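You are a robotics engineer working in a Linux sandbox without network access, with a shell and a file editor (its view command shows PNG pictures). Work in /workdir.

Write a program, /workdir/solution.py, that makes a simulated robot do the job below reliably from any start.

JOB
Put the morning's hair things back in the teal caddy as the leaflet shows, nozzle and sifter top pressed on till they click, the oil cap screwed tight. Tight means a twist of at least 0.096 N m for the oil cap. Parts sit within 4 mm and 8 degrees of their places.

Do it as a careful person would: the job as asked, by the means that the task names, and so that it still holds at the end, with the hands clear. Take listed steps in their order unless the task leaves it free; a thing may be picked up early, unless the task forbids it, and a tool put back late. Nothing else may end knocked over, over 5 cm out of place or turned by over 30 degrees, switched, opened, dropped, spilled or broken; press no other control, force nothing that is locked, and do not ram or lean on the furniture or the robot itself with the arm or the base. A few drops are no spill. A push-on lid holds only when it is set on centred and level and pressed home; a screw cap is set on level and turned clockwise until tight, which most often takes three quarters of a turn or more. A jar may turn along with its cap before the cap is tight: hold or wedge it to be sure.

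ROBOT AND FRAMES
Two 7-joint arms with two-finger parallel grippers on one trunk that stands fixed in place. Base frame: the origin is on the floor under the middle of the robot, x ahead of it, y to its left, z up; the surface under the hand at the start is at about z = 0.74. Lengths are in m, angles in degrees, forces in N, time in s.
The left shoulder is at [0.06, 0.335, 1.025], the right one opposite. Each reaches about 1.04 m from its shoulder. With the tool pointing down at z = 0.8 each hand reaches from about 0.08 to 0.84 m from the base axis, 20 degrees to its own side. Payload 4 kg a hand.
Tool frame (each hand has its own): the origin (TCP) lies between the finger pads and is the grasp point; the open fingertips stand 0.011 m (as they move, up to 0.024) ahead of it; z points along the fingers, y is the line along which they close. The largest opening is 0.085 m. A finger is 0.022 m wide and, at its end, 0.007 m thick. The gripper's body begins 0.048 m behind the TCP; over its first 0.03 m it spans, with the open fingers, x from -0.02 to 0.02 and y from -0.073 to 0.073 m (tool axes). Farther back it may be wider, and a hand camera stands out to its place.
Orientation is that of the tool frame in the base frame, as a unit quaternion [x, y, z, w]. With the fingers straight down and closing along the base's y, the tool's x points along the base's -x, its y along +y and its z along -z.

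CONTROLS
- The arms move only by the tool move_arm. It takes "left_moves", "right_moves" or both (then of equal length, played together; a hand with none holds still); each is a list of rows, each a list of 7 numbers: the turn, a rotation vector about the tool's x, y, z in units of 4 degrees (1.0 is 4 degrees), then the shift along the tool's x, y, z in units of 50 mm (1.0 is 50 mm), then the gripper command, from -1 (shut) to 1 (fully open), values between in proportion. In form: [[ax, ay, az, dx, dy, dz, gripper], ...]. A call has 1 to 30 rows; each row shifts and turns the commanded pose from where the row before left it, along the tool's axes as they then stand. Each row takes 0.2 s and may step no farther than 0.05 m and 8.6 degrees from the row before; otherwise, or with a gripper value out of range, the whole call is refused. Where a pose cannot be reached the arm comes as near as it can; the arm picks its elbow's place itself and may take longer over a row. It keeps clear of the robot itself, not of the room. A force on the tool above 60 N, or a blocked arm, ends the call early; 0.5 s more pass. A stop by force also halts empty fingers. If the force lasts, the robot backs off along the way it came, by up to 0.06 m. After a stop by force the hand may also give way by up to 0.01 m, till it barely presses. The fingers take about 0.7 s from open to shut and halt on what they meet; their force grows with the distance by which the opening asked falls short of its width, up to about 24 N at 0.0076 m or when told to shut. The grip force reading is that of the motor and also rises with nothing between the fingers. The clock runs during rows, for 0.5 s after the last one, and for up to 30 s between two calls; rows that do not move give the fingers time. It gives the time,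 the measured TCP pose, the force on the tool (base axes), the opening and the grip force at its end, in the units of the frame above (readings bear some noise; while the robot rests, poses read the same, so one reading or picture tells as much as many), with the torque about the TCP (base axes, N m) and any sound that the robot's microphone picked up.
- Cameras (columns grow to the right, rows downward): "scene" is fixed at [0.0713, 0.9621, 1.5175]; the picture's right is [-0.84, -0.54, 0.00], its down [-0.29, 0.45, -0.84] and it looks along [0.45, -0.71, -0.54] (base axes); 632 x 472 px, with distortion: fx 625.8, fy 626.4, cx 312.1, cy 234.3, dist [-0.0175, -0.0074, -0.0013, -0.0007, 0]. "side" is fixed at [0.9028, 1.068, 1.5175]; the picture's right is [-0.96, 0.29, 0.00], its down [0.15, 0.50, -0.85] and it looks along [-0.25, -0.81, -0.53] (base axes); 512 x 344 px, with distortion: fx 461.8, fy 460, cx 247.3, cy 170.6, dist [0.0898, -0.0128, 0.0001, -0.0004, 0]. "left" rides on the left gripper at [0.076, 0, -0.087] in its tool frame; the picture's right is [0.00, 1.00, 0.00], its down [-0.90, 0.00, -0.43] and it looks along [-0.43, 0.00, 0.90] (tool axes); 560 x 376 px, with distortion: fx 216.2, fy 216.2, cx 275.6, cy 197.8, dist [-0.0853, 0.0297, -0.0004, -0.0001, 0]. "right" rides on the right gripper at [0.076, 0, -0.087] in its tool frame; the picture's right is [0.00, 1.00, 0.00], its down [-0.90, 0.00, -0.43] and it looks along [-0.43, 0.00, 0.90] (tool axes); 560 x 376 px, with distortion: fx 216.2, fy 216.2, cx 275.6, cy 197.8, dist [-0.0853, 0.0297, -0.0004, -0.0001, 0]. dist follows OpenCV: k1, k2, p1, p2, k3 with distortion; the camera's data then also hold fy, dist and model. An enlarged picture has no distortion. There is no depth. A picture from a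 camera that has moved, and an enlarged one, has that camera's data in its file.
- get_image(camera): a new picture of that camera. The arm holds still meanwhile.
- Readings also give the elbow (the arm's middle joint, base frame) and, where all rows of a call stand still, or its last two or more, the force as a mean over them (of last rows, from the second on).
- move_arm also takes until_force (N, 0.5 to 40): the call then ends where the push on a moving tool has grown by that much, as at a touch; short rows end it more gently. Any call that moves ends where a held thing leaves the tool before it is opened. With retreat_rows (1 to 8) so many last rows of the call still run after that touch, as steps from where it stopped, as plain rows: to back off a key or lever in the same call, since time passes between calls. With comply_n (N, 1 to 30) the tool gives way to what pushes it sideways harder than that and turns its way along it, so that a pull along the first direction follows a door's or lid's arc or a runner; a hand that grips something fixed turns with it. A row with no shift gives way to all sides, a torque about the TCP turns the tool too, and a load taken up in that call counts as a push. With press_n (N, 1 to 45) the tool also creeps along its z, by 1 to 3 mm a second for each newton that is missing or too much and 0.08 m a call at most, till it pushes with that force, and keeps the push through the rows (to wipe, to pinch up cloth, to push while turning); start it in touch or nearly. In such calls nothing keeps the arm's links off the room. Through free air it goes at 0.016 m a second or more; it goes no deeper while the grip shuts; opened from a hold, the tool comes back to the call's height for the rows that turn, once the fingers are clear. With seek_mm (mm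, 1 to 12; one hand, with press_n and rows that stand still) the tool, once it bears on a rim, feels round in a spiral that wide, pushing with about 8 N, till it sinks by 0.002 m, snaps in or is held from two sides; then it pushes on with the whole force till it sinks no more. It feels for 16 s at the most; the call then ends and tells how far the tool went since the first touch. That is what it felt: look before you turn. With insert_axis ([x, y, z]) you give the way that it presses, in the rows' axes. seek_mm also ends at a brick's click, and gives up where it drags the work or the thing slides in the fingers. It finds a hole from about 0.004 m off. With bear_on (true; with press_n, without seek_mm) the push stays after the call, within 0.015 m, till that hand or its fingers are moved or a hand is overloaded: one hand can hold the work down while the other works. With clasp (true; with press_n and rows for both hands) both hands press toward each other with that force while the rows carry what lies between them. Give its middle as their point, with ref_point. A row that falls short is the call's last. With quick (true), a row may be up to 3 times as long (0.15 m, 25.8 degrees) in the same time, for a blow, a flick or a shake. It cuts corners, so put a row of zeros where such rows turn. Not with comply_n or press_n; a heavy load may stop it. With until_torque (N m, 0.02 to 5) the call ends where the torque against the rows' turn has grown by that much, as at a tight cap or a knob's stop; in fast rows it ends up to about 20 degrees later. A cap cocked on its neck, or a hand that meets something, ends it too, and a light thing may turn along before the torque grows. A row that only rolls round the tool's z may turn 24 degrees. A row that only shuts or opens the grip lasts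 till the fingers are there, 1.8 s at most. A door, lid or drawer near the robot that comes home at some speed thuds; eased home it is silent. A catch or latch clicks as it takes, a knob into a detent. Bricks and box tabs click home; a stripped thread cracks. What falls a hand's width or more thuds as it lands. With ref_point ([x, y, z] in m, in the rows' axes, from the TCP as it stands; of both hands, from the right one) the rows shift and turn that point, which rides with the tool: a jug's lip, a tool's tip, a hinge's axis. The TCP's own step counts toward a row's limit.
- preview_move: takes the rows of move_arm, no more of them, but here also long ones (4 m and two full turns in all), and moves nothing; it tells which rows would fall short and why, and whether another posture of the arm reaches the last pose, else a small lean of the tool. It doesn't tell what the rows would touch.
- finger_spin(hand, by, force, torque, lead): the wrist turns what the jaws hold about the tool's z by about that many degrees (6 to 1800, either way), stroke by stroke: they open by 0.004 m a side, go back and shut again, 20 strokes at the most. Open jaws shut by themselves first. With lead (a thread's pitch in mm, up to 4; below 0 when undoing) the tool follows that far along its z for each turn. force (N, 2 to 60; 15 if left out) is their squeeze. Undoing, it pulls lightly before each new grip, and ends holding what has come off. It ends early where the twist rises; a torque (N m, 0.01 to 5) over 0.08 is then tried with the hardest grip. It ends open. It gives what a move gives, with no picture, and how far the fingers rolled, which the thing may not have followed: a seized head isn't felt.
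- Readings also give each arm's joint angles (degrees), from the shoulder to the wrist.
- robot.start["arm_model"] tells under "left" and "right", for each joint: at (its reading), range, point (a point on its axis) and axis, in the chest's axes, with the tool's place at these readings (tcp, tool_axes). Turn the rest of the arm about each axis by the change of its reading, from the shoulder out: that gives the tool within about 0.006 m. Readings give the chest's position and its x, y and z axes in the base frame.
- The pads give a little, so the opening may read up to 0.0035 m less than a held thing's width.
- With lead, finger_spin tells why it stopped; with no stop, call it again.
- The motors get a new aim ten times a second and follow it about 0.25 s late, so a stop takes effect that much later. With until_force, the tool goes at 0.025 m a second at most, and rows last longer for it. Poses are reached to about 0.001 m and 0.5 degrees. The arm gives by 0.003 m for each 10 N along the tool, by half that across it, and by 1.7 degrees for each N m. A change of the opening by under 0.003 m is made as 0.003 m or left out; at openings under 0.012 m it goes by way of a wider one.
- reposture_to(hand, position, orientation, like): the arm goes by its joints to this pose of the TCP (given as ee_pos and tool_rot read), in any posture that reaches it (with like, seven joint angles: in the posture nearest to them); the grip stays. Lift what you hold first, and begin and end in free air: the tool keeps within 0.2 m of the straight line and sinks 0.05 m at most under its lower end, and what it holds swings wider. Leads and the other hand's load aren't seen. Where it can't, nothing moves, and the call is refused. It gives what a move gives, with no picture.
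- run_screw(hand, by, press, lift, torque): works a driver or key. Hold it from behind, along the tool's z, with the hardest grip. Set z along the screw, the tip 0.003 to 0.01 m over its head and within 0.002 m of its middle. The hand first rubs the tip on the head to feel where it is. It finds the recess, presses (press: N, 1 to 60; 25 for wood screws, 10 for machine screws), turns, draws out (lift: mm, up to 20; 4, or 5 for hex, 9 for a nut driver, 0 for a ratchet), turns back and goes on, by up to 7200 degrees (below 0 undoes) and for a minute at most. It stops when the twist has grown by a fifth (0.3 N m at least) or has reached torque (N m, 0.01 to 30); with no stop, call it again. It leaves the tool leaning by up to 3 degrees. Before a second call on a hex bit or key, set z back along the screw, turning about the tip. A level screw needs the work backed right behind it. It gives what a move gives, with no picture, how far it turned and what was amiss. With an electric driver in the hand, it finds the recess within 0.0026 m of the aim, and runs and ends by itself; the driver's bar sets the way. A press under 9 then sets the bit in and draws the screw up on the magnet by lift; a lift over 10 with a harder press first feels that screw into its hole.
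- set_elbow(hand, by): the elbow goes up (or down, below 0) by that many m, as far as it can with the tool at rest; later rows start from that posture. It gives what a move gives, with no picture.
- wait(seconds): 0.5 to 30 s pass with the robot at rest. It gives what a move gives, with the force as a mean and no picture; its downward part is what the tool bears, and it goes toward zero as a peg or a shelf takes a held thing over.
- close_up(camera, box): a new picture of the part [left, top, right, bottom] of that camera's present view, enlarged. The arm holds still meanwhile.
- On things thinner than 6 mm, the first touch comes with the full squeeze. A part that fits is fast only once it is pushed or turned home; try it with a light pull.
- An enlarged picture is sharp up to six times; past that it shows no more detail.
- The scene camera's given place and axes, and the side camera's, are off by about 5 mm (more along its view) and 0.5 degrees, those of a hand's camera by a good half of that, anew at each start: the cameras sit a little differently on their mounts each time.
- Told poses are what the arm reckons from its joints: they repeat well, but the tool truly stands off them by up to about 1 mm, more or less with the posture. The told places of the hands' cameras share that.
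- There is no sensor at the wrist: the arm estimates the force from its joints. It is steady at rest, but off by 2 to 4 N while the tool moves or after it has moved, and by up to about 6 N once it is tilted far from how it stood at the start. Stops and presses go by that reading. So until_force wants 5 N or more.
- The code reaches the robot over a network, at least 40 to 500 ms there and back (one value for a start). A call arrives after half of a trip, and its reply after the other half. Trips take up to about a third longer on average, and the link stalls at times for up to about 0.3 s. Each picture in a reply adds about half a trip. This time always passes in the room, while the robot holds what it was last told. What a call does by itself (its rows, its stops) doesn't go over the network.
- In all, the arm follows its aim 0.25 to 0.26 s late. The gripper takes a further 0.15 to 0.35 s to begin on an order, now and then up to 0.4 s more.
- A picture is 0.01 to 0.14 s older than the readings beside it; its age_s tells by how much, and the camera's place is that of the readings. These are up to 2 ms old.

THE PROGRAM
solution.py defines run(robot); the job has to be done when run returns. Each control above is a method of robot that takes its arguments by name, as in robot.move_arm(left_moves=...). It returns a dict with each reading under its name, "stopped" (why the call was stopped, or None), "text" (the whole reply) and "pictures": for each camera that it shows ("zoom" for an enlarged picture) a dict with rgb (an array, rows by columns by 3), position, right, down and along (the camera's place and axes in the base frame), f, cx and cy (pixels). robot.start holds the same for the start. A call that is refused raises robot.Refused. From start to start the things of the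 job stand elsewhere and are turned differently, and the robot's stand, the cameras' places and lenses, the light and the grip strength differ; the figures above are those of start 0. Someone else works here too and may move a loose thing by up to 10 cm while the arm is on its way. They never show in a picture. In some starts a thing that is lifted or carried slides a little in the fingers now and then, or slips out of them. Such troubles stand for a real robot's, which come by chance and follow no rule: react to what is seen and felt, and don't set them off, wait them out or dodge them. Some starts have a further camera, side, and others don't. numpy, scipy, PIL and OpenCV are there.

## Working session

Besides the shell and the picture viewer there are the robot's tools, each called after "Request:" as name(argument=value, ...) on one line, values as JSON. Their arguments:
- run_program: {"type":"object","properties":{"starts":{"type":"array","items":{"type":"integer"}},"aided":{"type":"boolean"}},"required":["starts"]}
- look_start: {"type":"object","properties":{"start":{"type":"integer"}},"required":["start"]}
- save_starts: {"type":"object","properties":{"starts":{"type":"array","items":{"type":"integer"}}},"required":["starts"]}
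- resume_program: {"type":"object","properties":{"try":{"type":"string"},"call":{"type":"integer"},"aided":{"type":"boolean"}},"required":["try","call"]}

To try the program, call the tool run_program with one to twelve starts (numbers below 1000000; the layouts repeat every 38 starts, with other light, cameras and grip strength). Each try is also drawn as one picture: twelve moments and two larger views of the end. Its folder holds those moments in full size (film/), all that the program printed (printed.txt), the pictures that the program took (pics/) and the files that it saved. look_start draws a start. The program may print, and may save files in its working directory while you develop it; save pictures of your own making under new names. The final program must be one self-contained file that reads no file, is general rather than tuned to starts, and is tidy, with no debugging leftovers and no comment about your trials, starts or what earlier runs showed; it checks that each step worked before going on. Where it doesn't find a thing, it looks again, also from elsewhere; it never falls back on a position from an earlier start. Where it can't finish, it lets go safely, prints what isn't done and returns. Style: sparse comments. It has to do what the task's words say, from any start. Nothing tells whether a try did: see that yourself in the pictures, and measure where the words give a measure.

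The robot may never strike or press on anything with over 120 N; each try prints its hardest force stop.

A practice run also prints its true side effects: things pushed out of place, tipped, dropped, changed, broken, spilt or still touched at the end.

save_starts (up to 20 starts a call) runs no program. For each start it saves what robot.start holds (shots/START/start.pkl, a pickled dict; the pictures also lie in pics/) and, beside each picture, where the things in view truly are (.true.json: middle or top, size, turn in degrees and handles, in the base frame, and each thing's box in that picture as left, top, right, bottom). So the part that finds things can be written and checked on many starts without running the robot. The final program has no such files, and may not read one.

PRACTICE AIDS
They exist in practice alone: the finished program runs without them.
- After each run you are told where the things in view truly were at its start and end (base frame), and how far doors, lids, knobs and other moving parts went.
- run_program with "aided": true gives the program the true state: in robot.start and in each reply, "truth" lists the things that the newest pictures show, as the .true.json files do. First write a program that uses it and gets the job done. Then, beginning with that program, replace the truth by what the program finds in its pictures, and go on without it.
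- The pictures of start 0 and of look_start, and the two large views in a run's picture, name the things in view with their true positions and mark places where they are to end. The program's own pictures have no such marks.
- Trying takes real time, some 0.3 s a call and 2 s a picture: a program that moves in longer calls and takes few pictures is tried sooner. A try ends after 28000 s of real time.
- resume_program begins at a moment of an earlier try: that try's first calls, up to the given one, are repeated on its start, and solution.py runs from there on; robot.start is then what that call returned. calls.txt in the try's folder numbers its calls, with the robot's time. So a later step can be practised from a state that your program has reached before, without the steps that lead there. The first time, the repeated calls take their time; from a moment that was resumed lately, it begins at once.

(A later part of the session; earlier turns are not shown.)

View /workdir/runs/057_start2054/film.png

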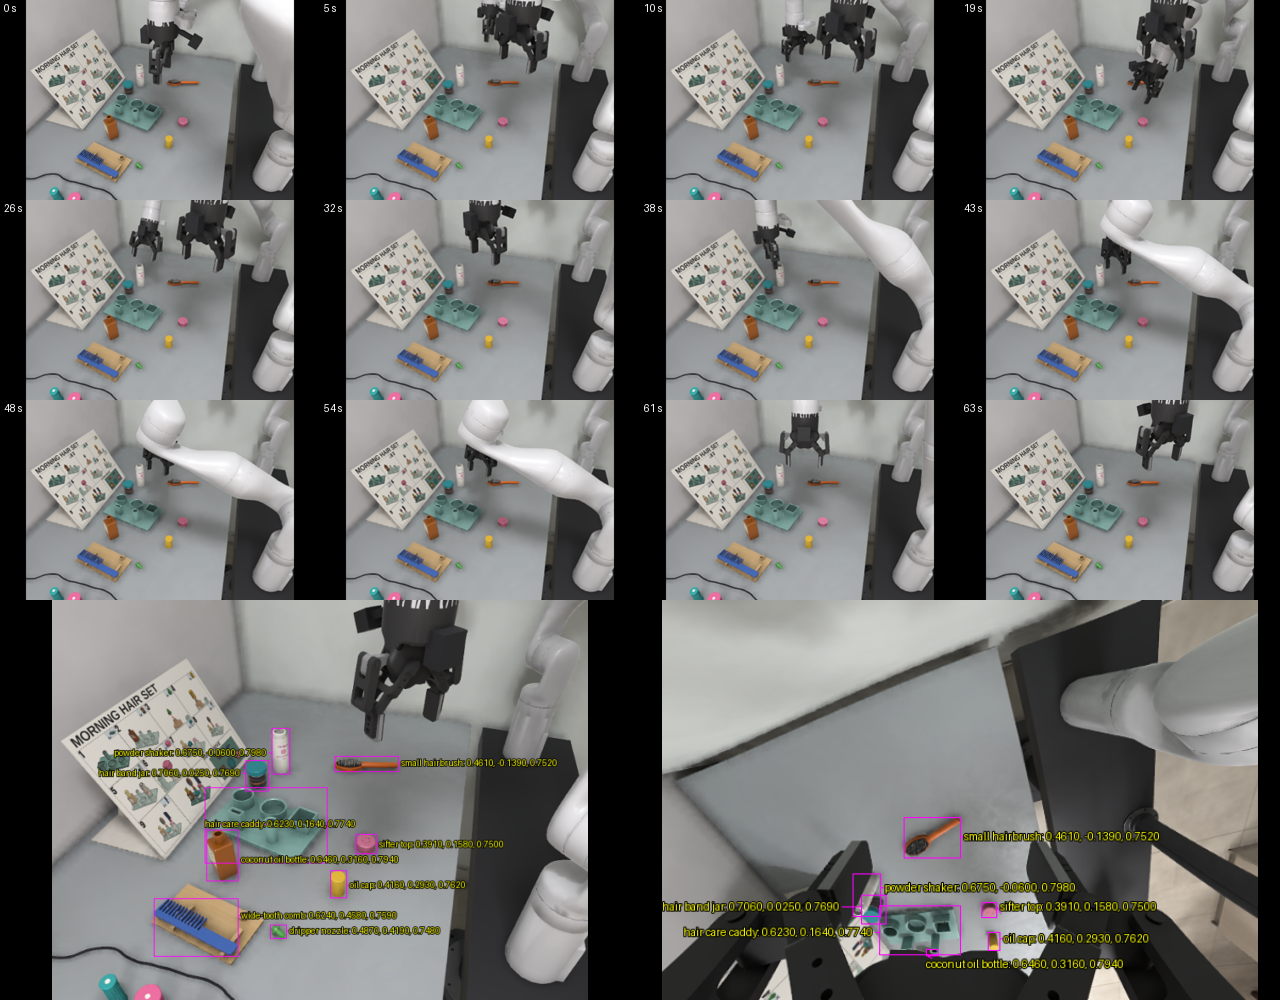

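```bash
cd /workdir; ls; wc -l src/*; cat src/f_job.py
```

```text
__pycache__
build.sh
dev
pics
runs
shots
solution.py
src
start0
tmp
tools_m.py
tools_t.py
   215 src/a_geometry.py
   367 src/b_vision.py
   218 src/c_arm.py
    99 src/d_things.py
   255 src/e_plan.py
   808 src/f_job.py
  1962 total


# ---------------------------------------------------------------- the job

class Job(Planner):
    def __init__(self, robot):
        super().__init__([Arm(robot, 'left'), Arm(robot, 'right')])
        self.robot = robot
        pictures = robot.start['pictures']
        self.fixed = [name for name in pictures if name not in ('left', 'right')]
        self.first = {name: View(picture, Camera(0.5 if name in self.fixed else 0.15), self.spheres())
                      for name, picture in pictures.items()}
        for arm in self.arms:
            arm.lens = inv(arm.pose) @ self.first[arm.name].told
        self.views = list(self.first.values())

    def spheres(self):
        centres, radii = zip(*(arm.spheres(load=False) for arm in self.arms))
        return np.vstack(centres), np.hstack(radii)

    def around(self, thing):
        return [(other, other.pose) for other in (self.caddy, *self.items)
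                if other is not thing and other.local is not None]

    # Moving about

    def travel(self, arm, goal, opening=None):
        """Go to a pose through free air, with the other arm out of the way."""
        self.park(self.other(arm))
        self.drive(arm, goal, opening)

    def park(self, arm):
        if arm.away > 20:
            joints = arm.natural(pose((0, 180, 0), arm.home))
            joints[6] = np.clip(arm.joints[6], -120, 120)
            self.drive(arm, arm.forward(joints)[0])

    def drive(self, arm, goal, opening=None):
        opening = arm.asked if opening is None else min(opening, 85)
        try:
            for _ in range(3):
                planned, arm.asked = self.route(arm, goal, opening), opening
                if self.play(arm, planned[1:]):
                    break
                arm.raise_elbow()
            arm.go(goal, 2.5)
        except Trouble:
            self.shunned.append((arm, goal))
            raise
        if abs(arm.opening - opening) > 3 and not arm.held:
            arm.grip(opening)

    def play(self, arm, planned):
        """Follow a route, lifting the elbow where it would stray; returns whether all of it was in reach."""
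        least = 0
        while len(planned):
            tools, pivots, _ = arm.forward(planned)
            joints = arm.follow(tools)
            links = self.room(arm, *arm.spheres(joints))[0][:, -14:].min(1)
            drift = norm(arm.forward(joints)[1][:, 3] - pivots[:, 3], axis=1)
            fine = (drift < 70) | ((drift < 125) & (links > 25) & np.isfinite(arm.strain(joints)))
            count = len(tools) if fine.all() else max(fine.argmin(), least)
            if least and links[:count].min() < min(0, links[0] - 5):
                arm.untwist()
                return False
            if count:
                arm.move(tools[:count])
                if arm.stopped:
                    raise Trouble(f'the {arm.name} arm was stopped on its way')
                if arm.fell_short:
                    return False
            planned, least = planned[count:], 5
            if len(planned):
                arm.raise_elbow()
        return True

    # Looking

    def look(self, name, points=None):
        """A picture from a camera, enlarged to the given points if there are any."""
        first, arm = self.first[name], next((arm for arm in self.arms if arm.name == name), None)
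        if points is None:
            picture = self.robot.get_image(camera=name)['pictures'][name]
        else:
            lens = copy(first)
            lens.told = arm.pose @ arm.lens if arm else first.told
            pixels = np.clip(lens.project(points), 0, lens.size)
            half = lens.size * np.clip(np.max(np.ptp(pixels, axis=0) / lens.size) * 0.55, 0.11, 0.5)
            centre = np.clip((pixels.min(0) + pixels.max(0)) / 2, half, lens.size - half)
            box = [int(value) for value in (*centre - half, *centre + half)]
            picture = self.robot.close_up(camera=name, box=box)['pictures']['zoom']
        if arm:
            arm.pose = camera_pose(picture) @ inv(arm.lens)
        return View(picture, first.camera, self.spheres())

    def look_at(self, name, thing, margin=12):
        points = apply(thing.pose, thing.skin if thing in self.items else thing.points)
        return self.look(name, np.vstack([points + way * margin for way in (*np.eye(3), *-np.eye(3))]))

    def look_from(self, point, distance, liking=lambda rays, joints: 0, arms=None):
        """Bring a hand's camera to bear on a point; returns that hand."""
        options = [(*self.choose_view(arm, point, distance, liking), arm) for arm in arms or self.arms if not arm.held]
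        cost, tool, arm = min(options, key=lambda option: option[0] - option[2].side * point[Y] / 100)
        if np.isinf(cost):
            raise Trouble('no camera can be brought to bear')
        self.travel(arm, tool, 85)
        return arm

    def sweep(self, point):
        """Enlarged pictures of the table around a point."""
        arm = self.look_from(point, 380)
        return [self.look(arm.name), self.look(arm.name, point + 170 * np.vstack([np.eye(3)[:2], -np.eye(3)[:2]]))]

    def search(self, thing, views, near=None):
        """Find a thing in these pictures, or else in new ones from all over the table."""
        spots = [np.array([x, y, TABLE]) for x in (450, 720) for y in (-400, -130, 130, 400)]
        near = self.caddy.centre if near is None and thing is not self.caddy else near
        if near is not None:
            spots = [np.r_[near[:2], TABLE]] + sorted(spots, key=lambda point: norm(point - near))
        for point in spots + [None]:
            score, T = spot(views, thing, self.possible(thing))
            if score > (0.3 if point is not None else 0.2):
                self.found(thing, T)
                return views
            if point is not None:
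                thing.lost, views = True, views + self.sweep(point)
        raise Trouble(f'the {thing.name} was not found')

    def found(self, thing, T):
        if thing is self.caddy and thing.local is not None and T[:3, X] @ thing.pose[:3, X] < 0:
            T = T @ about(Z, 180)
        thing.base, thing.local, thing.lost = None, T, False
        if thing in self.items:
            thing.facing_known = not thing.printed

    def possible(self, thing):
        def allowed(T):
            centre = (T @ thing.middle)[:3, 3]
            taken = any(norm(centre - other.centre) < 18 for other, _ in self.around(thing) if not other.lost)
            if self.board.local is not None and thing in self.items:
                beyond = min(box_distance(np.r_[centre[:2], TABLE + 3], under.boxes()[0])
                             for under in (self.board, self.caddy))
                raised = apply(T, thing.points)[:, Z].min() > TABLE + 3
                taken |= beyond > 8 if raised else beyond < -2 and thing.colour is not None
            return on_table(T) and not taken and (centre[X] < self.extent[1, X] + 110 or not self.surveyed)
        return allowed

    def calibrate(self):
        """Find the caddy and look at it from several sides, to learn how each camera sits on its mount."""
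        caddy = self.caddy
        self.views = self.search(caddy, self.views)
        close = []
        for arm in sorted(self.arms, key=lambda arm: arm.side * caddy.pose[Y, 3]):
            for roll in np.sign(arm.joints[6]) * np.array([125, 45, -45, -125]):
                self.look_from(caddy.centre, 330, lambda rays, joints: ((joints[:, 6] - roll) / 25) ** 2 + sum(
                    3 * np.exp(-angle_between(rays, caddy.centre - view.eye) / 20)
                    for view in close if view.camera is self.first[arm.name].camera), [arm])
                self.views.append(self.look(arm.name))
                close.append(self.look_at(arm.name, caddy, 8))
        for arm in self.arms:
            self.park(arm)
        close += [self.look_at(name, caddy, 40) for name in self.fixed]
        self.measure_mounts(close)

    def measure_mounts(self, views):
        """Fit the caddy to each picture, then its pose and the cameras' mounts to all of these fits."""
        caddy, spread = self.caddy, (5, 5, 2, 0.4, 0.4, 2)

        def fitted(view, T):
            trials = [(climb([view], caddy, T)[1], spread, 0), (T, spread, 0), (T, (9, 9, 0.3, 0.1, 0.1, 0.7), 0)]
            T = best_fit([view], caddy, trials)
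            T = best_fit([view], caddy, [(T, spread, 0), (T, (2, 2, 4, 0.7, 0.7, 0.7), 0)])
            return edge_match([view], caddy, T), T

        starts = climb(self.views, caddy, caddy.pose)[1] @ about(Z, [0, 180])
        start = max(starts, key=lambda T: sum(fitted(view, T)[0] for view in views[:8:2]))
        matches, poses = zip(*(fitted(view, start) for view in views))
        corners = np.transpose(grid((-120, 0, 120), (-70, 70), (14, 50)))
        seen = [(view, view.project(apply(T, corners))) for view, T, match in zip(views, poses, matches)
                if match > 0.65 * np.median(matches)]

        def misses(x):
            caddy.pose = start @ pose((0, 0, x[2]), (x[0], x[1], 0))
            for first, error in zip(self.first.values(), x[3:].reshape(-1, 6)):
                first.camera.mount = pose(0.35 * error[:3], 3.5 * error[3:])
            return np.r_[x[3:], np.ravel([(view.project(apply(caddy.pose, corners)) - pixels)
                                          / view.scale(caddy.centre) for view, pixels in seen])]

        misses(least_squares(misses, np.zeros(3 + 6 * len(self.first)), loss='soft_l1').x)

    def survey(self):
        for y in (-230, 280):
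            self.views += self.sweep(np.array([620, y, TABLE]))
        for thing in self.board, *self.items:
            self.views = self.search(thing, self.views)
        self.fence_in(self.caddy, self.board, *self.items)

    def notice(self, views):
        """Catch up with loose things that are no longer where they were."""
        for thing in self.caddy, *self.items:
            if thing.base is None and sum(evidence(view, thing, thing.pose)[1] for view in views) > 0.4:
                old, allowed = support(views, thing, thing.pose), self.possible(thing)
                if old < 0.25:
                    score, T = spot(views, thing, lambda T: allowed(T) and norm(T[:3, 3] - thing.pose[:3, 3]) < 140)
                    if score > max(0.33, old + 0.2) and norm((T @ thing.middle)[:3, 3] - thing.centre) > 20:
                        self.found(thing, T)

    def find_again(self, thing):
        near = thing.centre
        views = self.sweep(np.r_[near[:2], TABLE]) + [self.look(name) for name in self.fixed]
        if thing is self.caddy:
            self.search(thing, views, near)
            self.measure_caddy()
            return
        if norm((near - thing.seat[:3, 3])[:2]) < 30:
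            thing.pose = pose(at=thing.seat[:3, 3]) @ upright(thing.pose * [1, 1, 1, 0])
            if self.height_in_seat(thing, [self.look_at(name, thing, 20) for name in self.watchers()], 0.5) is not None:
                self.settle(thing)
                return
        self.search(thing, views, near)

    def watchers(self):
        """The fixed cameras, and that of the hand that has last been sent out."""
        return [max(self.arms, key=lambda arm: arm.away).name, *self.fixed]

    def measure(self, thing, views):
        """Fit the thing to close pictures, trying the other ways in which it may rest there unless it fits well."""
        others = self.around(thing)

        def fitted(T):
            turn = 12 if thing.step else 3 * (thing.grips_at(T) is thing.side) + 0.01
            trials = [(T, (3, 3, 0.4, 0.15, 0.15, turn), 0), (T, (3, 3, 3, 3, 3, turn), 0.1)]
            T = best_fit(views, thing, trials, pose(at=(T @ thing.middle)[:3, 3]), others)
            return min(edge_match([view], thing, T, others) for view in views), T

        colour, T = climb(views, thing, thing.pose)
        match, T = fitted(T)
        place = pose(at=(*thing.centre[:2], apply(thing.pose, thing.points)[:, Z].min() - TABLE))
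        rivals = []
        if thing.step == 360:
            heading = np.degrees(np.arctan2(-T[X, Z], T[Y, Z]))
            rivals += [place @ about(Z, heading + way) @ rests[0] for rests in thing.rests for way in (0, 180)]
        if match < 0.7 and colour < 0.8:
            rivals += [place @ rest for rests in thing.rests[:2] for rest in rests[::4]]
        for score, rival in sorted((climb(views, thing, rival) for rival in rivals), key=lambda pair: -pair[0])[:3]:
            better, rival = fitted(rival) if score > colour - 0.1 else (0, None)
            if better > match + 0.08:
                alike = rival @ about(Z, np.arange(0, 360, thing.step or 5))
                angles = apart(T, alike)[1]
                match, T = better, alike[angles.argmin()]
                thing.facing_known &= angles.min() < 15 or not thing.printed
        flipped = self.other_end(thing, T, views)
        if flipped is not None:
            match, T = fitted(flipped)
        colour = support(views, thing, T)
        if colour < 0.2 or match < (0.25 if colour > 0.55 else 0.4):
            thing.lost = True
            raise Trouble(f'the {thing.name} is not where it was thought to be')
        thing.pose = along(Z, max(0, TABLE - apply(T, thing.points)[:, Z].min())) @ T

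    def other_end(self, thing, T, views):
        """The pose of a round thing that has fallen, if it is shown to be the other way round than T; else None."""
        if not thing.fallen or thing.step or len(thing.rests) < 3:
            return None
        radii = norm(thing.tinted[:, :2], axis=1)
        heights = thing.tinted[radii > 0.85 * radii.max(), Z]
        others, pivot = self.around(thing), along(Z, (heights.min() + heights.max()) / 2)
        flipped = fit(views, thing, T @ pivot @ about(X, 180) @ inv(pivot), (2, 2, 2, 1, 1, 0.01), others=others)

        def score(T):
            if thing.plain < len(thing.parts):
                # The jar's glass hardly shows, but what is in it does.
                axis = apply(T, np.outer(range(6, 36), (0, 0, 1)))
                return min(np.mean([view.at(view.smooth, view.project(axis)).std(0) for view in views]), 0.3) + 0.5
            # An open end has more edges, so it is harder to match.
            facing = np.cos(np.radians(angle_between(T[:3, Z], thing.centre - views[-1].eye)))
            return edge_match(views, thing, T, others) + 0.03 * facing * bool(thing.joint)

        above = apply(flipped, thing.points)[:, Z].min() > TABLE - 6
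        return flipped if above and score(flipped) > max(score(T), 0.6) else None

    def read_label(self, bottle, views):
        """Turn the bottle's frame so that its labels are on its front and back."""
        x, z = np.meshgrid(np.arange(-12, 12.5), np.arange(37, 71))
< truncated lines 306-504 >
...ne that keeps the tool most nearly upright.
        rests = np.vstack([rests[0] @ about(Z, np.arange(0, 360, thing.step or 5)) for rests in thing.rests])
        rest = rests[(rests @ inv(thing.local))[:, Z, Z].argmin()]
        # Where the fingers stand out below it, it has to fall the last bit.
        hand = hand_spheres(arm.opening)
        fall = max(0, TABLE + 2 - np.min(apply(rest @ inv(thing.local), hand[:, :3])[:, Z] - hand[:, 3]))
        T = self.choose_stand(arm, thing, rest, fall)
        self.travel(arm, along(Z, 25 + fall) @ T @ inv(thing.local))
        self.measure_held(arm, self.views_of_held(arm))
        arm.feel(along(Z, fall or -3) @ T @ inv(thing.local), 6)
        self.release(arm)
        thing.pose = T

    def hand_over(self, giver, tool, grip):
        thing, taker = giver.held, self.other(giver)
        self.travel(giver, tool)
        views = self.views_of_held(giver)
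        self.measure_held(giver, views)
        self.drive(taker, thing.pose @ grip @ along(Z, -thing.top.back), max(thing.top.width + 2 * PLAY, 50))
        views = [self.look_at(taker.name, thing), views[0]]
        thing.pose = best_fit(views, thing, [(thing.pose, (1.5, 1.5, 1.5, 0.7, 0.7, 0.7), 0),
                                             (thing.pose, (3, 3, 3, 3, 3, 8), 0.15)])
        if edge_match(views[:1], thing, thing.pose) < 0.25:
            thing.lost = True
            raise Trouble(f'the {thing.name} is not held as it was thought to be')
        flipped = self.other_end(thing, thing.pose, views[:1]) if thing.joint else None
        if flipped is not None:
            thing.pose = flipped
            raise Trouble(f'the {thing.name} is held by its top')
        self.close_on(taker, thing, thing.top, grip)
        giver.held = None
        self.take(taker, thing)
        giver.grip(giver.grips.width + 40)
        giver.move([giver.aim @ along(Z, -70)], 25)
        taker.rest()
        taker.check_hold()
        views = [self.look_at(arm.name, thing) for arm in (giver, taker)]
        thing.pose = fit(views, thing, thing.pose, (2, 0.7, 2, 1, 2, 1), taker.pose)
        giver.move([giver.aim @ along(Z, -50)], 25)
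        self.park(giver)

    def bring_helper(self, arm):
        """Bring the free hand's camera to bear on the held thing's foot, from across the other camera's view."""
        helper, foot = self.other(arm), arm.held.pose[:3, 3]
        cost, tool = self.choose_view(helper, foot, 250, lambda rays, joints: 40 * (1 - np.abs(rays @ arm.pose[:3, Y])))
        if np.isfinite(cost):
            self.drive(helper, tool, 85)

    def insert(self, arm, spin):
        thing = arm.held

        def tool(height):
            return along(Z, height) @ upright(thing.seat) @ about(Z, spin) @ inv(thing.local)

        self.travel(arm, tool(thing.depth + HOVER))
        if thing.misses:
            self.bring_helper(arm)
        for height in HOVER, 8:
            arm.go(tool(thing.depth + height))
            mouth = apply(thing.seat, np.transpose(grid((-45, 45), (-45, 45), (thing.snug,))))
            foot = apply(thing.pose, thing.skin[thing.skin[:, Z] < 90])
            views = self.views_of_held(arm, self.look(arm.name, np.vstack([mouth, foot])))
            self.measure_seat(thing, views)
            self.measure_held(arm, views)
        arm.heard = ''
        if not self.lower(arm, tool(0)):
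            thing.misses += 1
            arm.move([tool(thing.depth + HOVER)], 15)
            raise Trouble(f'the {thing.name} did not go in')
        height = max(thing.pose[Z, 3] - thing.seat[Z, 3], 0) if thing.joint == 'screw' else 0
        self.release(arm)
        thing.pose = upright(thing.seat) @ about(Z, spin) @ along(Z, height)
        self.settle(thing)
        thing.fast |= thing.joint == 'click' and arm.clicked
        self.check_seated(arm, thing)

    @staticmethod
    def lower(arm, tool):
        """Bring the held thing down on its seat, where the tool will be at this pose; returns whether it went in."""
        thing, seek = arm.held, min(3 + 2 * arm.held.misses, 7)

        def short():
            return arm.pose[Z, 3] - tool[Z, 3]

        # A screw cap that catches on the nozzle is tried a little to each side; the rest feel round on the rim.
        asides = [about(Z, a) @ along(X, r) @ about(Z, -a) for r in (1.3, 2.6) for a in range(0, 360, 60)]
        for aside in [np.eye(4)] + asides * (thing.joint == 'screw'):
            arm.go(aside @ along(Z, thing.snug + 4) @ tool, 0.5)
            arm.feel(aside @ along(Z, -2) @ tool, 7, 6)
            if short() < thing.snug - 3:
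                break
        if thing.joint == 'click':
            on_rim = short() > 4 and not arm.clicked and arm.press(26, seek) - tool[Z, 3] > thing.snug - 1.2
            if on_rim and not arm.clicked:
                return False
            arm.snap_in()
            return True
        if short() > 8 and thing.joint is None:
            arm.press(10, seek)
        for _ in range(3):
            if 4 < short() < thing.snug - 3:
                arm.feel(along(Z, -short() - 2) @ arm.aim, 10, 6)
        return short() < (thing.snug - 3 if thing.joint else 8)

    @staticmethod
    def settle(thing):
        thing.ride_on(thing.parent)
        thing.lost, thing.placed, thing.fast = False, True, thing.joint is None

    def height_in_seat(self, thing, views, least):
        """How far over its seat the thing is, or None if its edges and its colour do not show it there."""
        others = self.around(thing)
        askew = 5 if thing.joint == 'click' and not thing.fast else 0.7
        T = fit(views, thing, thing.pose, (0.7, 0.7, 3 if thing.joint else 1, askew, askew, 1.5), thing.pose, others)
        shown = any(edge_match([view], thing, T, others) > least and evidence(view, thing, T)[0] > 0.15
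                    for view in views)
        return T[Z, 3] - thing.seat[Z, 3] if shown and norm((T - thing.seat)[:2, 3]) < 4 else None

    def check_seated(self, arm, thing):
        views = [self.look_at(arm.name, thing, 20)]
        height = self.height_in_seat(thing, views, 0.4)
        if height is None:
            height = self.height_in_seat(thing, views + [self.look_at(name, thing, 20) for name in self.fixed], 0.3)
        if height is None:
            thing.ride_on(None)
            thing.lost, thing.placed = True, False
            raise Trouble(f'the {thing.name} does not sit in its place')
        return height

    def grip_in_seat(self, thing, turns):
        """Grip a thing in the caddy so that it can be given these turns; returns the hand and its grip."""
        grips = thing.top
        costs = {arm: np.max([self.rate_grips(arm, thing, T @ grips.poses, grips, 0, grips.cost)
                              for T in thing.pose @ turns], 0) for arm in self.arms}
        arm = min(costs, key=lambda arm: costs[arm].min())
        grip = grips.poses[costs[arm].argmin()]
        self.travel(arm, thing.pose @ grip @ along(Z, -grips.back), 70)
        self.measure_seat(thing, [self.look_at(arm.name, thing, 45)])
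        self.check_seated(arm, thing)
        arm.heard = ''
        self.close_on(arm, thing, grips, grip)
        return arm, grip

    def true_up(self, thing):
        """Check which way a thing in the caddy faces, and set that right."""
        for _ in range(5):
            if thing.printed:
                self.find_front(thing)
            else:
                self.measure_turn(thing)
            error = wrap(turn_of(inv(thing.seat) @ thing.pose)[Z], thing.symmetry)
            if abs(error) < 3.5 or not thing.facing_known:
                thing.pose = thing.seat
                return
            if not thing.swivels:
                thing.placed = False
                thing.ride_on(None)
                raise Trouble(f'the {thing.name} faces the wrong way')
            turns = about(Z, np.linspace(0, np.clip(-error, -60, 60), 5))
            arm, grip = self.grip_in_seat(thing, turns)
            arm.move(thing.pose @ turns @ grip)
            self.release(arm)
            thing.pose = thing.pose @ turns[-1]
        raise Trouble(f'the {thing.name} could not be turned to the front')

    def press_home(self, thing):
        """Take a new grip on a push-on part that has not clicked, and press again."""
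        thing.pose = thing.seat @ along(Z, 2)
        arm, _ = self.grip_in_seat(thing, [np.eye(4)])
        self.shunned.append((arm, arm.pose))
        arm.snap_in()
        self.release(arm)
        thing.pose, thing.fast = thing.seat, arm.clicked
        self.check_seated(arm, thing)
        if not thing.fast:
            raise Trouble(f'the {thing.name} did not click')

    def screw(self, cap):
        """Turn the cap clockwise, stroke by stroke, down its thread and until it bears well over the twist asked."""
        arm, grip, span = self.choose_arc(cap)
        self.travel(arm, cap.seat @ grip @ along(Z, -cap.top.back), 60)
        self.measure_seat(cap, [self.look_at(arm.name, cap, 45)])
        turned = np.clip(-self.check_seated(arm, cap) - 1, 0, 4) * 360 / THREAD
        seat, width, firm, slack = upright(cap.seat), cap.top.width, 0, []

        def stroke(angles):
            return seat @ along(Z, -np.minimum((turned + angles) * THREAD / 360, 5.5)) @ about(Z, -angles) @ grip

        arm.asked = width + 2 * PLAY
        arm.feel(stroke(0))
        for _ in range(60):
            arm.go(stroke(0), 1.2)
            slack.append(arm.torque[Z])
            arm.grip(firm)
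            if abs(arm.opening - width) > 4:
                raise Trouble('the fingers did not close on the oil cap')
            if arm.squeeze > 30:
                firm = width - 6.7
                arm.grip(firm)
            arc = np.clip(FULL_RUN - turned, 8, span - 25)
            arm.move(stroke(np.linspace(0, arc, int(arc / 8) + 2)[1:]), until_torque=0.2)
            gone, twists = wrap(-turn_of(arm.pose @ inv(stroke(0)))[Z] - 120) + 120, []
            # The torque reading drifts, so it counts only at the thread's end, and as the mean of several twists.
            tight = turned + gone > FULL_RUN - 15
            while tight and len(twists) < 6:
                gone += 7
                arm.move([stroke(gone)])
                twists.append(arm.torque[Z] - np.mean(slack))
                tight = len(twists) < 3 or np.mean(twists) > 1.5 * TIGHT
            arm.grip(width + 2 * PLAY)
            slack.append(arm.torque[Z])
            if tight:
                break
            arm.move(stroke(np.linspace(gone, 0, int(abs(gone) / 8) + 2)[1:]))
            turned += gone
        else:
            raise Trouble('the oil cap did not get tight')
        arm.move([arm.aim @ along(Z, -cap.top.back)], 25)
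        cap.pose = cap.seat @ along(Z, -5)
        self.measure_caddy()
        if self.check_seated(arm, cap) > -3:
            raise Trouble('the oil cap has not run down its thread')
        cap.fast = True

    def advance(self, thing):
        """Do the next thing that brings an item nearer to its place; returns whether it is there."""
        arm = next((arm for arm in self.arms if arm.held), None)
        if thing.lost and arm:
            self.set_down(arm)
        elif self.caddy.lost or thing.lost:
            self.find_again(self.caddy if self.caddy.lost else thing)
        elif thing.placed and thing.fast:
            if thing.printed or thing.swivels:
                self.true_up(thing)
            elif thing.joint and thing.parent.swivels:
                self.true_up(thing.parent)
            return True
        elif thing.placed and thing.joint == 'screw':
            self.screw(thing)
        elif thing.placed:
            self.press_home(thing)
        elif arm is None:
            self.pick(thing)
        else:
            self.carry_on(arm, thing)
        return False

    def carry_on(self, arm, thing):
        """Seat the held thing, pass it to the other hand, or set it down for a better grip."""
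        if arm.grips is not thing.top:
            handover = self.choose_handover(arm, thing)
            if handover:
                return self.hand_over(arm, *handover)
        elif thing.facing_known:
            spin = self.choose_seat(arm, thing)
            if spin is not None:
                return self.insert(arm, spin)
            grips = thing.top
            used = np.sum(apart(inv(thing.local), grips.poses), 0).argmin()
            grips.cost = grips.cost + 6 * (grips.pitch == grips.pitch[used])
        return self.set_down(arm)

    def recover(self):
        """Open the empty hands and draw them back, and lift a held thing off whatever it has met."""
        for arm in sorted(self.arms, key=lambda arm: bool(arm.held)):
            if arm.held:
                if arm.force[Z] > 4:
                    arm.move([along(Z, 25) @ arm.aim], 15)
                self.measure_held(arm, self.views_of_held(arm))
            elif arm.away > 60:
                arm.grip(max(arm.opening + 14, 40))
                arm.move([arm.aim @ along(Z, -60)], 20)

    def put(self, thing):
        for attempt in range(10):
            try:
                if attempt:
                    self.recover()
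                if any(self.advance(thing) for _ in range(12)):
                    return
            except (Trouble, self.robot.Refused) as trouble:
                print(f'Trouble: {trouble}.')
        raise Trouble(f'the {thing.name} could not be put back')

    def lay_aside(self, arm):
        """Get a held thing onto the table in any way."""
        try:
            self.set_down(arm)
        except Trouble:
            if arm.held:
                arm.feel(along(Z, TABLE - arm.aim[Z, 3]) @ arm.aim)
                self.release(arm)

    def withdraw(self):
        self.recover()
        for arm in sorted(self.arms, key=lambda arm: not arm.held):
            if arm.held:
                self.lay_aside(arm)
            self.park(arm)

    def review(self):
        """A last look at everything that has been put back."""
        self.look_from(self.caddy.centre + [0, 0, 50], 330)
        views = self.measure_caddy()
        for thing in self.items:
            covered = any(item.parent is thing.parent and item.joint == 'screw' for item in self.items)
            if not (covered and thing.joint == 'click') and self.height_in_seat(thing, views, 0.25) is None:
                thing.placed = False

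    def do(self):
        self.calibrate()
        self.survey()
        for thing in self.items:
            self.put(thing)
        self.review()


def run(robot):
    job = Job(robot)
    for step in job.do, job.withdraw:
        try:
            step()
        except Exception as error:  # whatever went wrong, the hands still have to let go and draw back
            print(f'Giving up: {error}.')
    undone = [item.name for item in job.items if not (item.placed and item.fast)]
    print('Not done: ' + ', '.join(undone) + '.' if undone else 'Everything is back in the caddy.')
```

```bash
cd /workdir; cat src/e_*.py; cat dev/solution_say.py; cat runs/057_start2054/calls.txt | cut -c1-220
```

```text
# ---------------------------------------------------------------- planning

class Planner:
    """Knows what stands where, and chooses grips, viewpoints and paths that keep clear of it."""

    def __init__(self, arms):
        self.arms, self.shunned = arms, []
        self.caddy, self.board, self.items = catalogue()
        self.surveyed, self.extent = False, np.array([[400, 0, 0], [600, 0, 0]])
        self.fences = self.stand_ins(740, -370, 2000) + [(pose(at=(700, 0, TABLE)), np.array([450, 900, 135]), 0)]

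    def stand_ins(self, back, right, left):
        """Boxes for what surrounds the things: the leaning leaflet, the wall and the rollers."""
        leaflet = pose((0, 20, 0), (back, 0, TABLE)) @ pose(at=(100, 0, 140))
        wall = min(right - 100, -470, self.arms[1].pose[Y, 3] - 110)
        return [(leaflet, np.array([100, 1500, 145]), 0),
                (pose(at=(500, wall - 100, 1000)), np.array([1000, 100, 1000]), 0),
                (pose(at=(700, left + 300, TABLE)), np.array([250, 300, 64]), 0)]

    def fence_in(self, *things):
        """Take the table to be free as far out as these things stand."""
        points = np.vstack([self.extent, *(apply(thing.pose, thing.points) for thing in things)])
        self.surveyed, self.extent = True, np.array([points.min(0), points.max(0)])
        self.fences = self.stand_ins(points[:, X].max() + 10, points[:, Y].min(), points[:, Y].max() + 55)

    def other(self, arm):
        return self.arms[arm is self.arms[0]]

    def ground(self, points):
        if self.board.local is None:
            return TABLE
        flat = np.concatenate([points[..., :2], np.full_like(points[..., 2:], TABLE)], -1)
        return TABLE + 6 * (box_distance(flat, self.board.boxes()[0]) < 6)

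    def room(self, arm, centres, radii, skip=()):
        """Each sphere's distance from the things and the other arm, and its height over the table."""
        boxes = self.fences + [box for thing in (self.caddy, *self.items) if thing.local is not None
                               and thing is not arm.held and thing not in skip for box in thing.boxes()]
        gap = np.min([box_distance(centres, box) for box in boxes], 0)
        if self.other(arm) not in skip:
            others, sizes = self.other(arm).spheres(load=False)
            squares = np.sum(centres ** 2, -1)[..., None] + np.sum(others ** 2, -1) - 2 * centres @ others.T
            gap = np.minimum(gap, np.min(np.sqrt(np.abs(squares)) - sizes * 1.3, -1))
        return gap - radii, centres[..., Z] - radii - self.ground(centres)

    def rate(self, arm, tools, opening=None, skip=(), load=True, cost=0):
        """Add the cost of each tool pose: infinite where it is out of reach or touches something."""
        cost = cost + np.zeros(len(tools))
        for failed in (tool for hand, tool in self.shunned if hand is arm):
            cost += 60 * np.exp(-np.dot((1 / 100, 1 / 20), apart(failed, tools)))
        open_ = np.flatnonzero(np.isfinite(cost))
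        if len(open_):
            joints = arm.natural(tools[open_])
            cost[open_] += arm.strain(joints)
            joints, open_ = joints[np.isfinite(cost[open_])], open_[np.isfinite(cost[open_])]
        if len(open_):
            gap, height = (values.min(-1) for values in
                           self.room(arm, *arm.spheres(joints, opening, tools[open_], load), skip))
            cost[open_] += np.where((gap > 2) & (height > 0.4), (np.maximum(0, 25 - gap) / 7) ** 2, np.inf)
        return cost

    def rate_grips(self, arm, thing, tools, grips, lift, cost):
        """The cost of gripping at these poses, of backing off from them and of lifting straight up."""
        skip = thing, self.other(arm), *(item for item in self.items if item.base is thing or item is thing.parent)
        return np.max([self.rate(arm, poses, grips.width + 2 * PLAY, skip, False, cost) for poses in (
            tools, tools @ along(Z, -grips.back), along(Z, lift) @ tools)], 0)

    def rate_pick(self, arm, thing, T):
        grips = thing.grips_at(T)
        tools = T @ grips.poses
        steep = np.where(tools[:, Z, Z] < -0.78, grips.cost + (tools[:, Z, Y] / 0.1) ** 2, np.inf)
        cost = self.rate_grips(arm, thing, tools, grips, self.lift(thing, T), steep)
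        looking = self.rate(arm, tools @ along(Z, -grips.back), 70, [thing, self.other(arm)], False, cost)
        return np.where(np.isfinite(looking), cost, np.inf)

    def lift(self, thing, T):
        return 25 + thing.depth * (norm(T[:3, 3] - thing.seat[:3, 3]) < thing.depth + 10)

    def rate_place(self, arm, thing):
        """For each top grip, the cost of the best way to bring the thing to its seat."""
        grips = thing.top
        tools, lift = thing.seat @ grips.poses, thing.depth + HOVER
        cost = self.rate_grips(arm, thing, tools, grips, lift, grips.cost)
        # A grip that is only just in reach is lost if the thing shifts between the pads.
        cost += 15 * np.isinf(arm.strain(arm.natural(along(Z, lift + 30) @ tools)))
        alike = (grips.pitch[:, None] == grips.pitch) & ((grips.spin[:, None] - grips.spin) % thing.symmetry == 0)
        return np.where(alike, cost, np.inf).min(1)

    def choose_pick(self, thing, T, places=None):
        """The hand and grip that get the thing home most easily: at once, by a handover, or by setting it down."""
        places = places or {arm: self.rate_place(arm, thing) for arm in self.arms}
        grips, options = thing.grips_at(T), []
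        for arm in self.arms:
            onward = places[arm] if grips is thing.top else places[self.other(arm)].min()
            cost = self.rate_pick(arm, thing, T) + np.minimum(onward if thing.facing_known else np.inf, DETOUR)
            cost += np.abs(np.nan_to_num(arm.natural(T @ grips.poses)[:, 6]) - arm.joints[6]) / 150
            options.append((cost.min() - arm.side * T[Y, 3] / 150, arm, cost.argmin()))
        cost, arm, k = min(options, key=lambda option: option[0])
        return cost, arm, grips, grips.poses[k]

    def choose_seat(self, arm, thing):
        """The turn on its seat with which the held thing is best brought home, or None."""
        spins = np.arange(0, 360, thing.symmetry)
        tools = thing.seat @ about(Z, spins) @ inv(thing.local)
        cost = self.rate_grips(arm, thing, tools, thing.top, thing.depth + HOVER, 0)
        cost += np.abs(np.nan_to_num(arm.natural(tools)[:, 6]) - arm.joints[6]) / 100
        return spins[cost.argmin()] if np.isfinite(cost.min()) else None

    def choose_stand(self, arm, thing, rest, fall):
        """Where and how turned to set the held thing down, so that it is easy to go on from there."""
        x, y = grid(np.arange(400, 640, 30), np.arange(-300, 360, 30))
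        spots = pose(at=np.c_[x, y, np.zeros(len(x))])
        spots = spots[np.argsort(np.hypot(x - 470, y - np.clip(self.caddy.pose[Y, 3], -50, 100)))]
        places, options = {hand: self.rate_place(hand, thing) for hand in self.arms}, []
        for spin in np.arange(0, 360, 30):
            poses = spots @ about(Z, spin) @ rest
            skin = apply(poses, thing.skin)
            free = self.room(arm, skin, 0, [self.other(arm)])[0].min(1) > 30
            free &= box_distance(skin, self.board.boxes()[0]).min(1) > 20
            poses = poses[free & (skin[..., X].min(1) > 335)][:20]
            tools = along(Z, fall) @ poses @ inv(thing.local)
            cost = self.rate_grips(arm, thing, tools, arm.grips, 25, np.arange(len(poses)) / 4)
            if np.isfinite(cost).any():
                T = poses[cost.argmin()]
                options.append((cost.min() + min(self.choose_pick(thing, T, places)[0], 3 * DETOUR), T))
        if not options:
            raise Trouble(f'there is no room to set the {thing.name} down')
        return min(options, key=lambda option: option[0])[1]

    def choose_push(self, thing):
        """The hand, and its poses before and after, for pushing a thing along the table to where it can be gripped."""
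        heading, length, off, roll, lean = grid(range(0, 360, 15), (30, 70), (-8, 0, 8),
                                                range(0, 360, 90), (-20, 0, 20))
        skin, low = apply(thing.pose, thing.skin), apply(thing.pose, thing.points)[:, Z].min()
        lanes = pose(at=(*thing.centre[:2], max(low, TABLE))) @ about(Z, heading) @ along(Y, off)
        pushes = [lanes @ along(X, share * length) @ inv(lanes) for share in (0, 0.1, 0.3, 0.6, 1)]
        moved = apply(np.array(pushes), skin)
        gaps = np.minimum(self.room(self.arms[0], moved, 0, [thing, self.arms[1]])[0],
                          box_distance(moved, self.board.boxes()[0])).min(-1)
        free = (gaps > np.minimum(gaps[0], 5) - 1.5).all(0) & (moved[-1, ..., X].min(1) > 335)
        cost = np.where(free, length / 20 + np.abs(off) / 2 + np.abs(lean) / 5 - np.minimum(gaps[-1], 40) / 4, np.inf)
        ahead, aside, _ = apply(inv(lanes), skin).T
        starts = (lanes @ along(X, np.min(ahead * (np.abs(aside) < 14), 0) - 16) @ along(Z, 1.5 + np.abs(lean) / 5)
                  @ about(Z, roll) @ about(Y, 180 + lean) @ along(Z, -fingertip(0)))
        costs = np.array([np.max([self.rate(arm, push @ starts, 0, [thing, self.other(arm)], cost=cost)
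                                  for push in (along(Z, 100), *pushes[::2])], 0) for arm in self.arms])
        for k in np.argsort(costs.min(0))[:60]:
            if np.isfinite(costs[:, k].min()) and any(
                    np.isfinite(self.rate_pick(arm, thing, pushes[-1][k] @ thing.pose)).any() for arm in self.arms):
                return self.arms[costs[:, k].argmin()], starts[k], pushes[-1][k] @ starts[k]
        raise Trouble(f'neither hand can get at the {thing.name}')

    def choose_handover(self, giver, thing):
        """The giver's pose and the taker's grip for passing the thing from a side grip to a top grip, or None."""
        taker, grips = self.other(giver), thing.top
        hand, holding = hand_spheres(grips.width + 2 * PLAY), hand_spheres(giver.opening)
        gaps = norm(apply(thing.local @ grips.poses, hand[:, :3])[:, :, None] - holding[:, :3], axis=-1)
        gaps = (gaps - hand[:, 3, None] - holding[:, 3]).min((1, 2))
        onward = self.rate_place(taker, thing) + np.where(gaps > 1, (np.maximum(0, 12 - gaps) / 3) ** 2, np.inf)
        tilt, heading, roll, x, y, z = grid((30, 50, 70, 90), (50, 90, 130), range(0, 360, 20),
                                            (450, 530), (-90, 0, 90), (860, 920, 1000))
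        tools = pose(at=np.c_[x, y, z]) @ about(Z, -giver.side * heading) @ about(Y, 180 - tilt) @ about(Z, roll)
        # A low place well over the table is best, in case the thing slips.
        nearest = apply(tools @ thing.local, thing.skin)[..., X].min(1)
        own = self.rate(giver, tools, skip=[taker], cost=(z - 860) / 30 + np.maximum(0, 460 - nearest) / 30)
        own = self.rate(giver, tools @ along(Z, -120), 85, [taker], False, own)
        options = []
        for k in np.argsort(onward)[:6]:
            takes = tools @ thing.local @ grips.poses[k]
            cost = own + onward[k]
            for back in (0, grips.back):
                cost = self.rate(taker, takes @ along(Z, -back), 85, [thing, giver], False, cost)
            options.append((cost.min(), tools[cost.argmin()], grips.poses[k]))
        cost, tool, grip = min(options, key=lambda option: option[0])
        return (tool, grip) if np.isfinite(cost) else None

    def choose_view(self, arm, point, distance, liking):
        """A tool pose from which the camera sees the point. liking: a cost from the rays and the joint angles."""
        spin, pitch, ahead, aside, farther = grid(range(0, 360, 20), (-25, 0, 25), (2, 16), (-30, 0, 30), (1, 1.3, 1.7))
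        tools = about(Z, spin) @ about(Y, 180 + pitch)
        rays = np.c_[-np.tan(np.radians(ahead)), np.tan(np.radians(aside)), np.ones(len(spin))]
        rays = (tools[:, :3, :3] @ rays[..., None])[..., 0] / norm(rays, axis=1, keepdims=True)
        tools[:, :3, 3] = point - distance * farther[:, None] * rays - tools[:, :3, :3] @ arm.lens[:3, 3]
        joints = np.nan_to_num(arm.natural(tools))
        cost = liking(rays, joints) + 8 * (farther - 1) + np.abs(joints - arm.joints).max(1) / 100
        cost = self.rate(arm, tools, cost=cost + 10 * (tools[:, X, 3] < 300))
        return cost.min(), tools[cost.argmin()]

    def choose_arc(self, thing):
        """The hand, its first grip and the angle for the longest easy clockwise stroke about the thing's axis."""
        grips, options = thing.top, []
        for arm in self.arms:
            tools = thing.seat @ grips.poses
            cost, rolls = self.rate_grips(arm, thing, tools, grips, 0, grips.cost), arm.natural(tools)[:, 6]
            for pitch in np.unique(grips.pitch):
                ring = np.flatnonzero(grips.pitch == pitch)[::-1]
                for first, length in zip(*grid(range(len(ring)), range(4, 15))):
                    arc = np.take(ring, range(first, first + length), mode='wrap')
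                    if np.abs(np.diff(rolls[arc])).max() < 60:
                        options.append((cost[arc].max() + 100 / length, arm, arc))
        cost, arm, arc = min(options, key=lambda option: option[0], default=(np.inf, None, None))
        if np.isinf(cost):
            raise Trouble(f'neither hand can turn the {thing.name}')
        return arm, grips.poses[arc[0]], 15 * (len(arc) - 1)

    def route(self, arm, goal, opening):
        """Joint angles, row by row, for a way up, across and down to the goal."""
        def raised(tool, height, reach):
            tool = along(Z, max(0, height - tool[Z, 3])) @ tool
            wrist = apply(tool, [arm.wrist])[0] - arm.shoulder
            beyond = 1 - np.sqrt(max(reach ** 2 - wrist[Z] ** 2, 200 ** 2)) / norm(wrist[:2])
            return pose(at=-max(0, beyond) * wrist * [1, 1, 0]) @ tool

        distance, angle = apart(arm.aim, goal)
        near = distance < 130 and angle < 30
        level = min(max(arm.aim[Z, 3], goal[Z, 3]), 960) if near or arm.held else 905
        best = -np.inf, None
        ways = [(800, -400)] if near or arm.held else []
        ways += [*product([722], (0, 30, 60, 100, 150)), *product((650, 560), (0, 50, 100, 160, 220))]
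        for reach, rise in ways:
            stops = arm.natural(np.array([arm.aim, raised(arm.aim, level + rise, reach),
                                          raised(goal, level + rise, reach), goal]))
            stops[0] = np.where(np.isnan(stops[0]), arm.joints, stops[0])
            if np.isnan(stops).any():
                continue
            for k, like in (0, arm.joints), (1, stops[0]), (2, stops[3]):
                stops[k, 6] = like[6] + wrap(stops[k, 6] - like[6])
            joints = self.sampled(arm, stops, 20, 5)
            tools = arm.forward(joints)[0]
            gap = np.minimum(*self.room(arm, *arm.spheres(joints, max(arm.opening, opening))))
            gone = np.r_[0, np.cumsum(np.dot((1, 2), apart(tools[:-1], tools[1:])))][:, None]
            needed = np.minimum(np.minimum(gap[0] + gone / 4, gap[-1] + (gone[-1] - gone) / 4), 25) - 3
            margin = min(np.min(gap - needed), -10 if np.isinf(arm.strain(stops[1:3])).any() else np.inf)
            if margin > best[0]:
                best = margin, stops
            if best[0] > 0:
                break
        if best[0] < -14:
            raise Trouble(f'there is no clear way for the {arm.name} hand')
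        return self.sampled(arm, best[1], 30 if arm.held else 42, 7.6)

    @staticmethod
    def sampled(arm, stops, stride, turn):
        """Evenly spaced postures from stop to stop."""
        path = [stops[:1]]
        for a, b in zip(stops, stops[1:]):
            shares = np.linspace(0, 1, 13)
            tools = arm.forward(a + np.outer(shares, b - a))[0]
            distance, angle = apart(tools[:-1], tools[1:])
            gone = np.r_[0, np.cumsum(np.maximum(distance / stride, angle / turn))]
            marks = np.linspace(0, gone[-1], int(gone[-1] + 0.95) + 1)[1:]
            path.append(a + np.outer(np.interp(marks, gone, shares), b - a))
        return np.vstack(path)
def run(robot):
    print(' | '.join(l for l in robot.start['text'].split('\n') if not l.startswith(('chest', 'right_'))))
1 3.0 s set_elbow
2 5.3 s move_arm
3 6.8 s set_elbow
4 7.9 s move_arm
5 9.6 s move_arm
6 9.9 s get_image
7 10.4 s close_up
8 14.4 s move_arm
9 14.8 s get_image
10 15.3 s close_up
11 19.1 s move_arm
12 19.5 s get_image
13 20.0 s close_up
14 25.7 s move_arm
15 26.0 s get_image
16 26.5 s close_up
17 30.5 s move_arm
18 32.3 s move_arm
19 35.0 s set_elbow
20 37.2 s move_arm
21 37.5 s get_image
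22 38.0 s close_up
23 39.5 s set_elbow
24 41.6 s move_arm
25 43.0 s set_elbow
26 44.1 s set_elbow
27 45.1 s move_arm
28 46.2 s set_elbow
29 47.4 s set_elbow
30 48.5 s move_arm
31 49.8 s set_elbow
32 50.8 s move_arm
33 51.9 s move_arm
34 53.0 s move_arm
35 54.1 s move_arm
36 55.1 s move_arm
37 56.3 s set_elbow
38 58.2 s move_arm
39 60.9 s set_elbow
40 62.7 s move_arm
```

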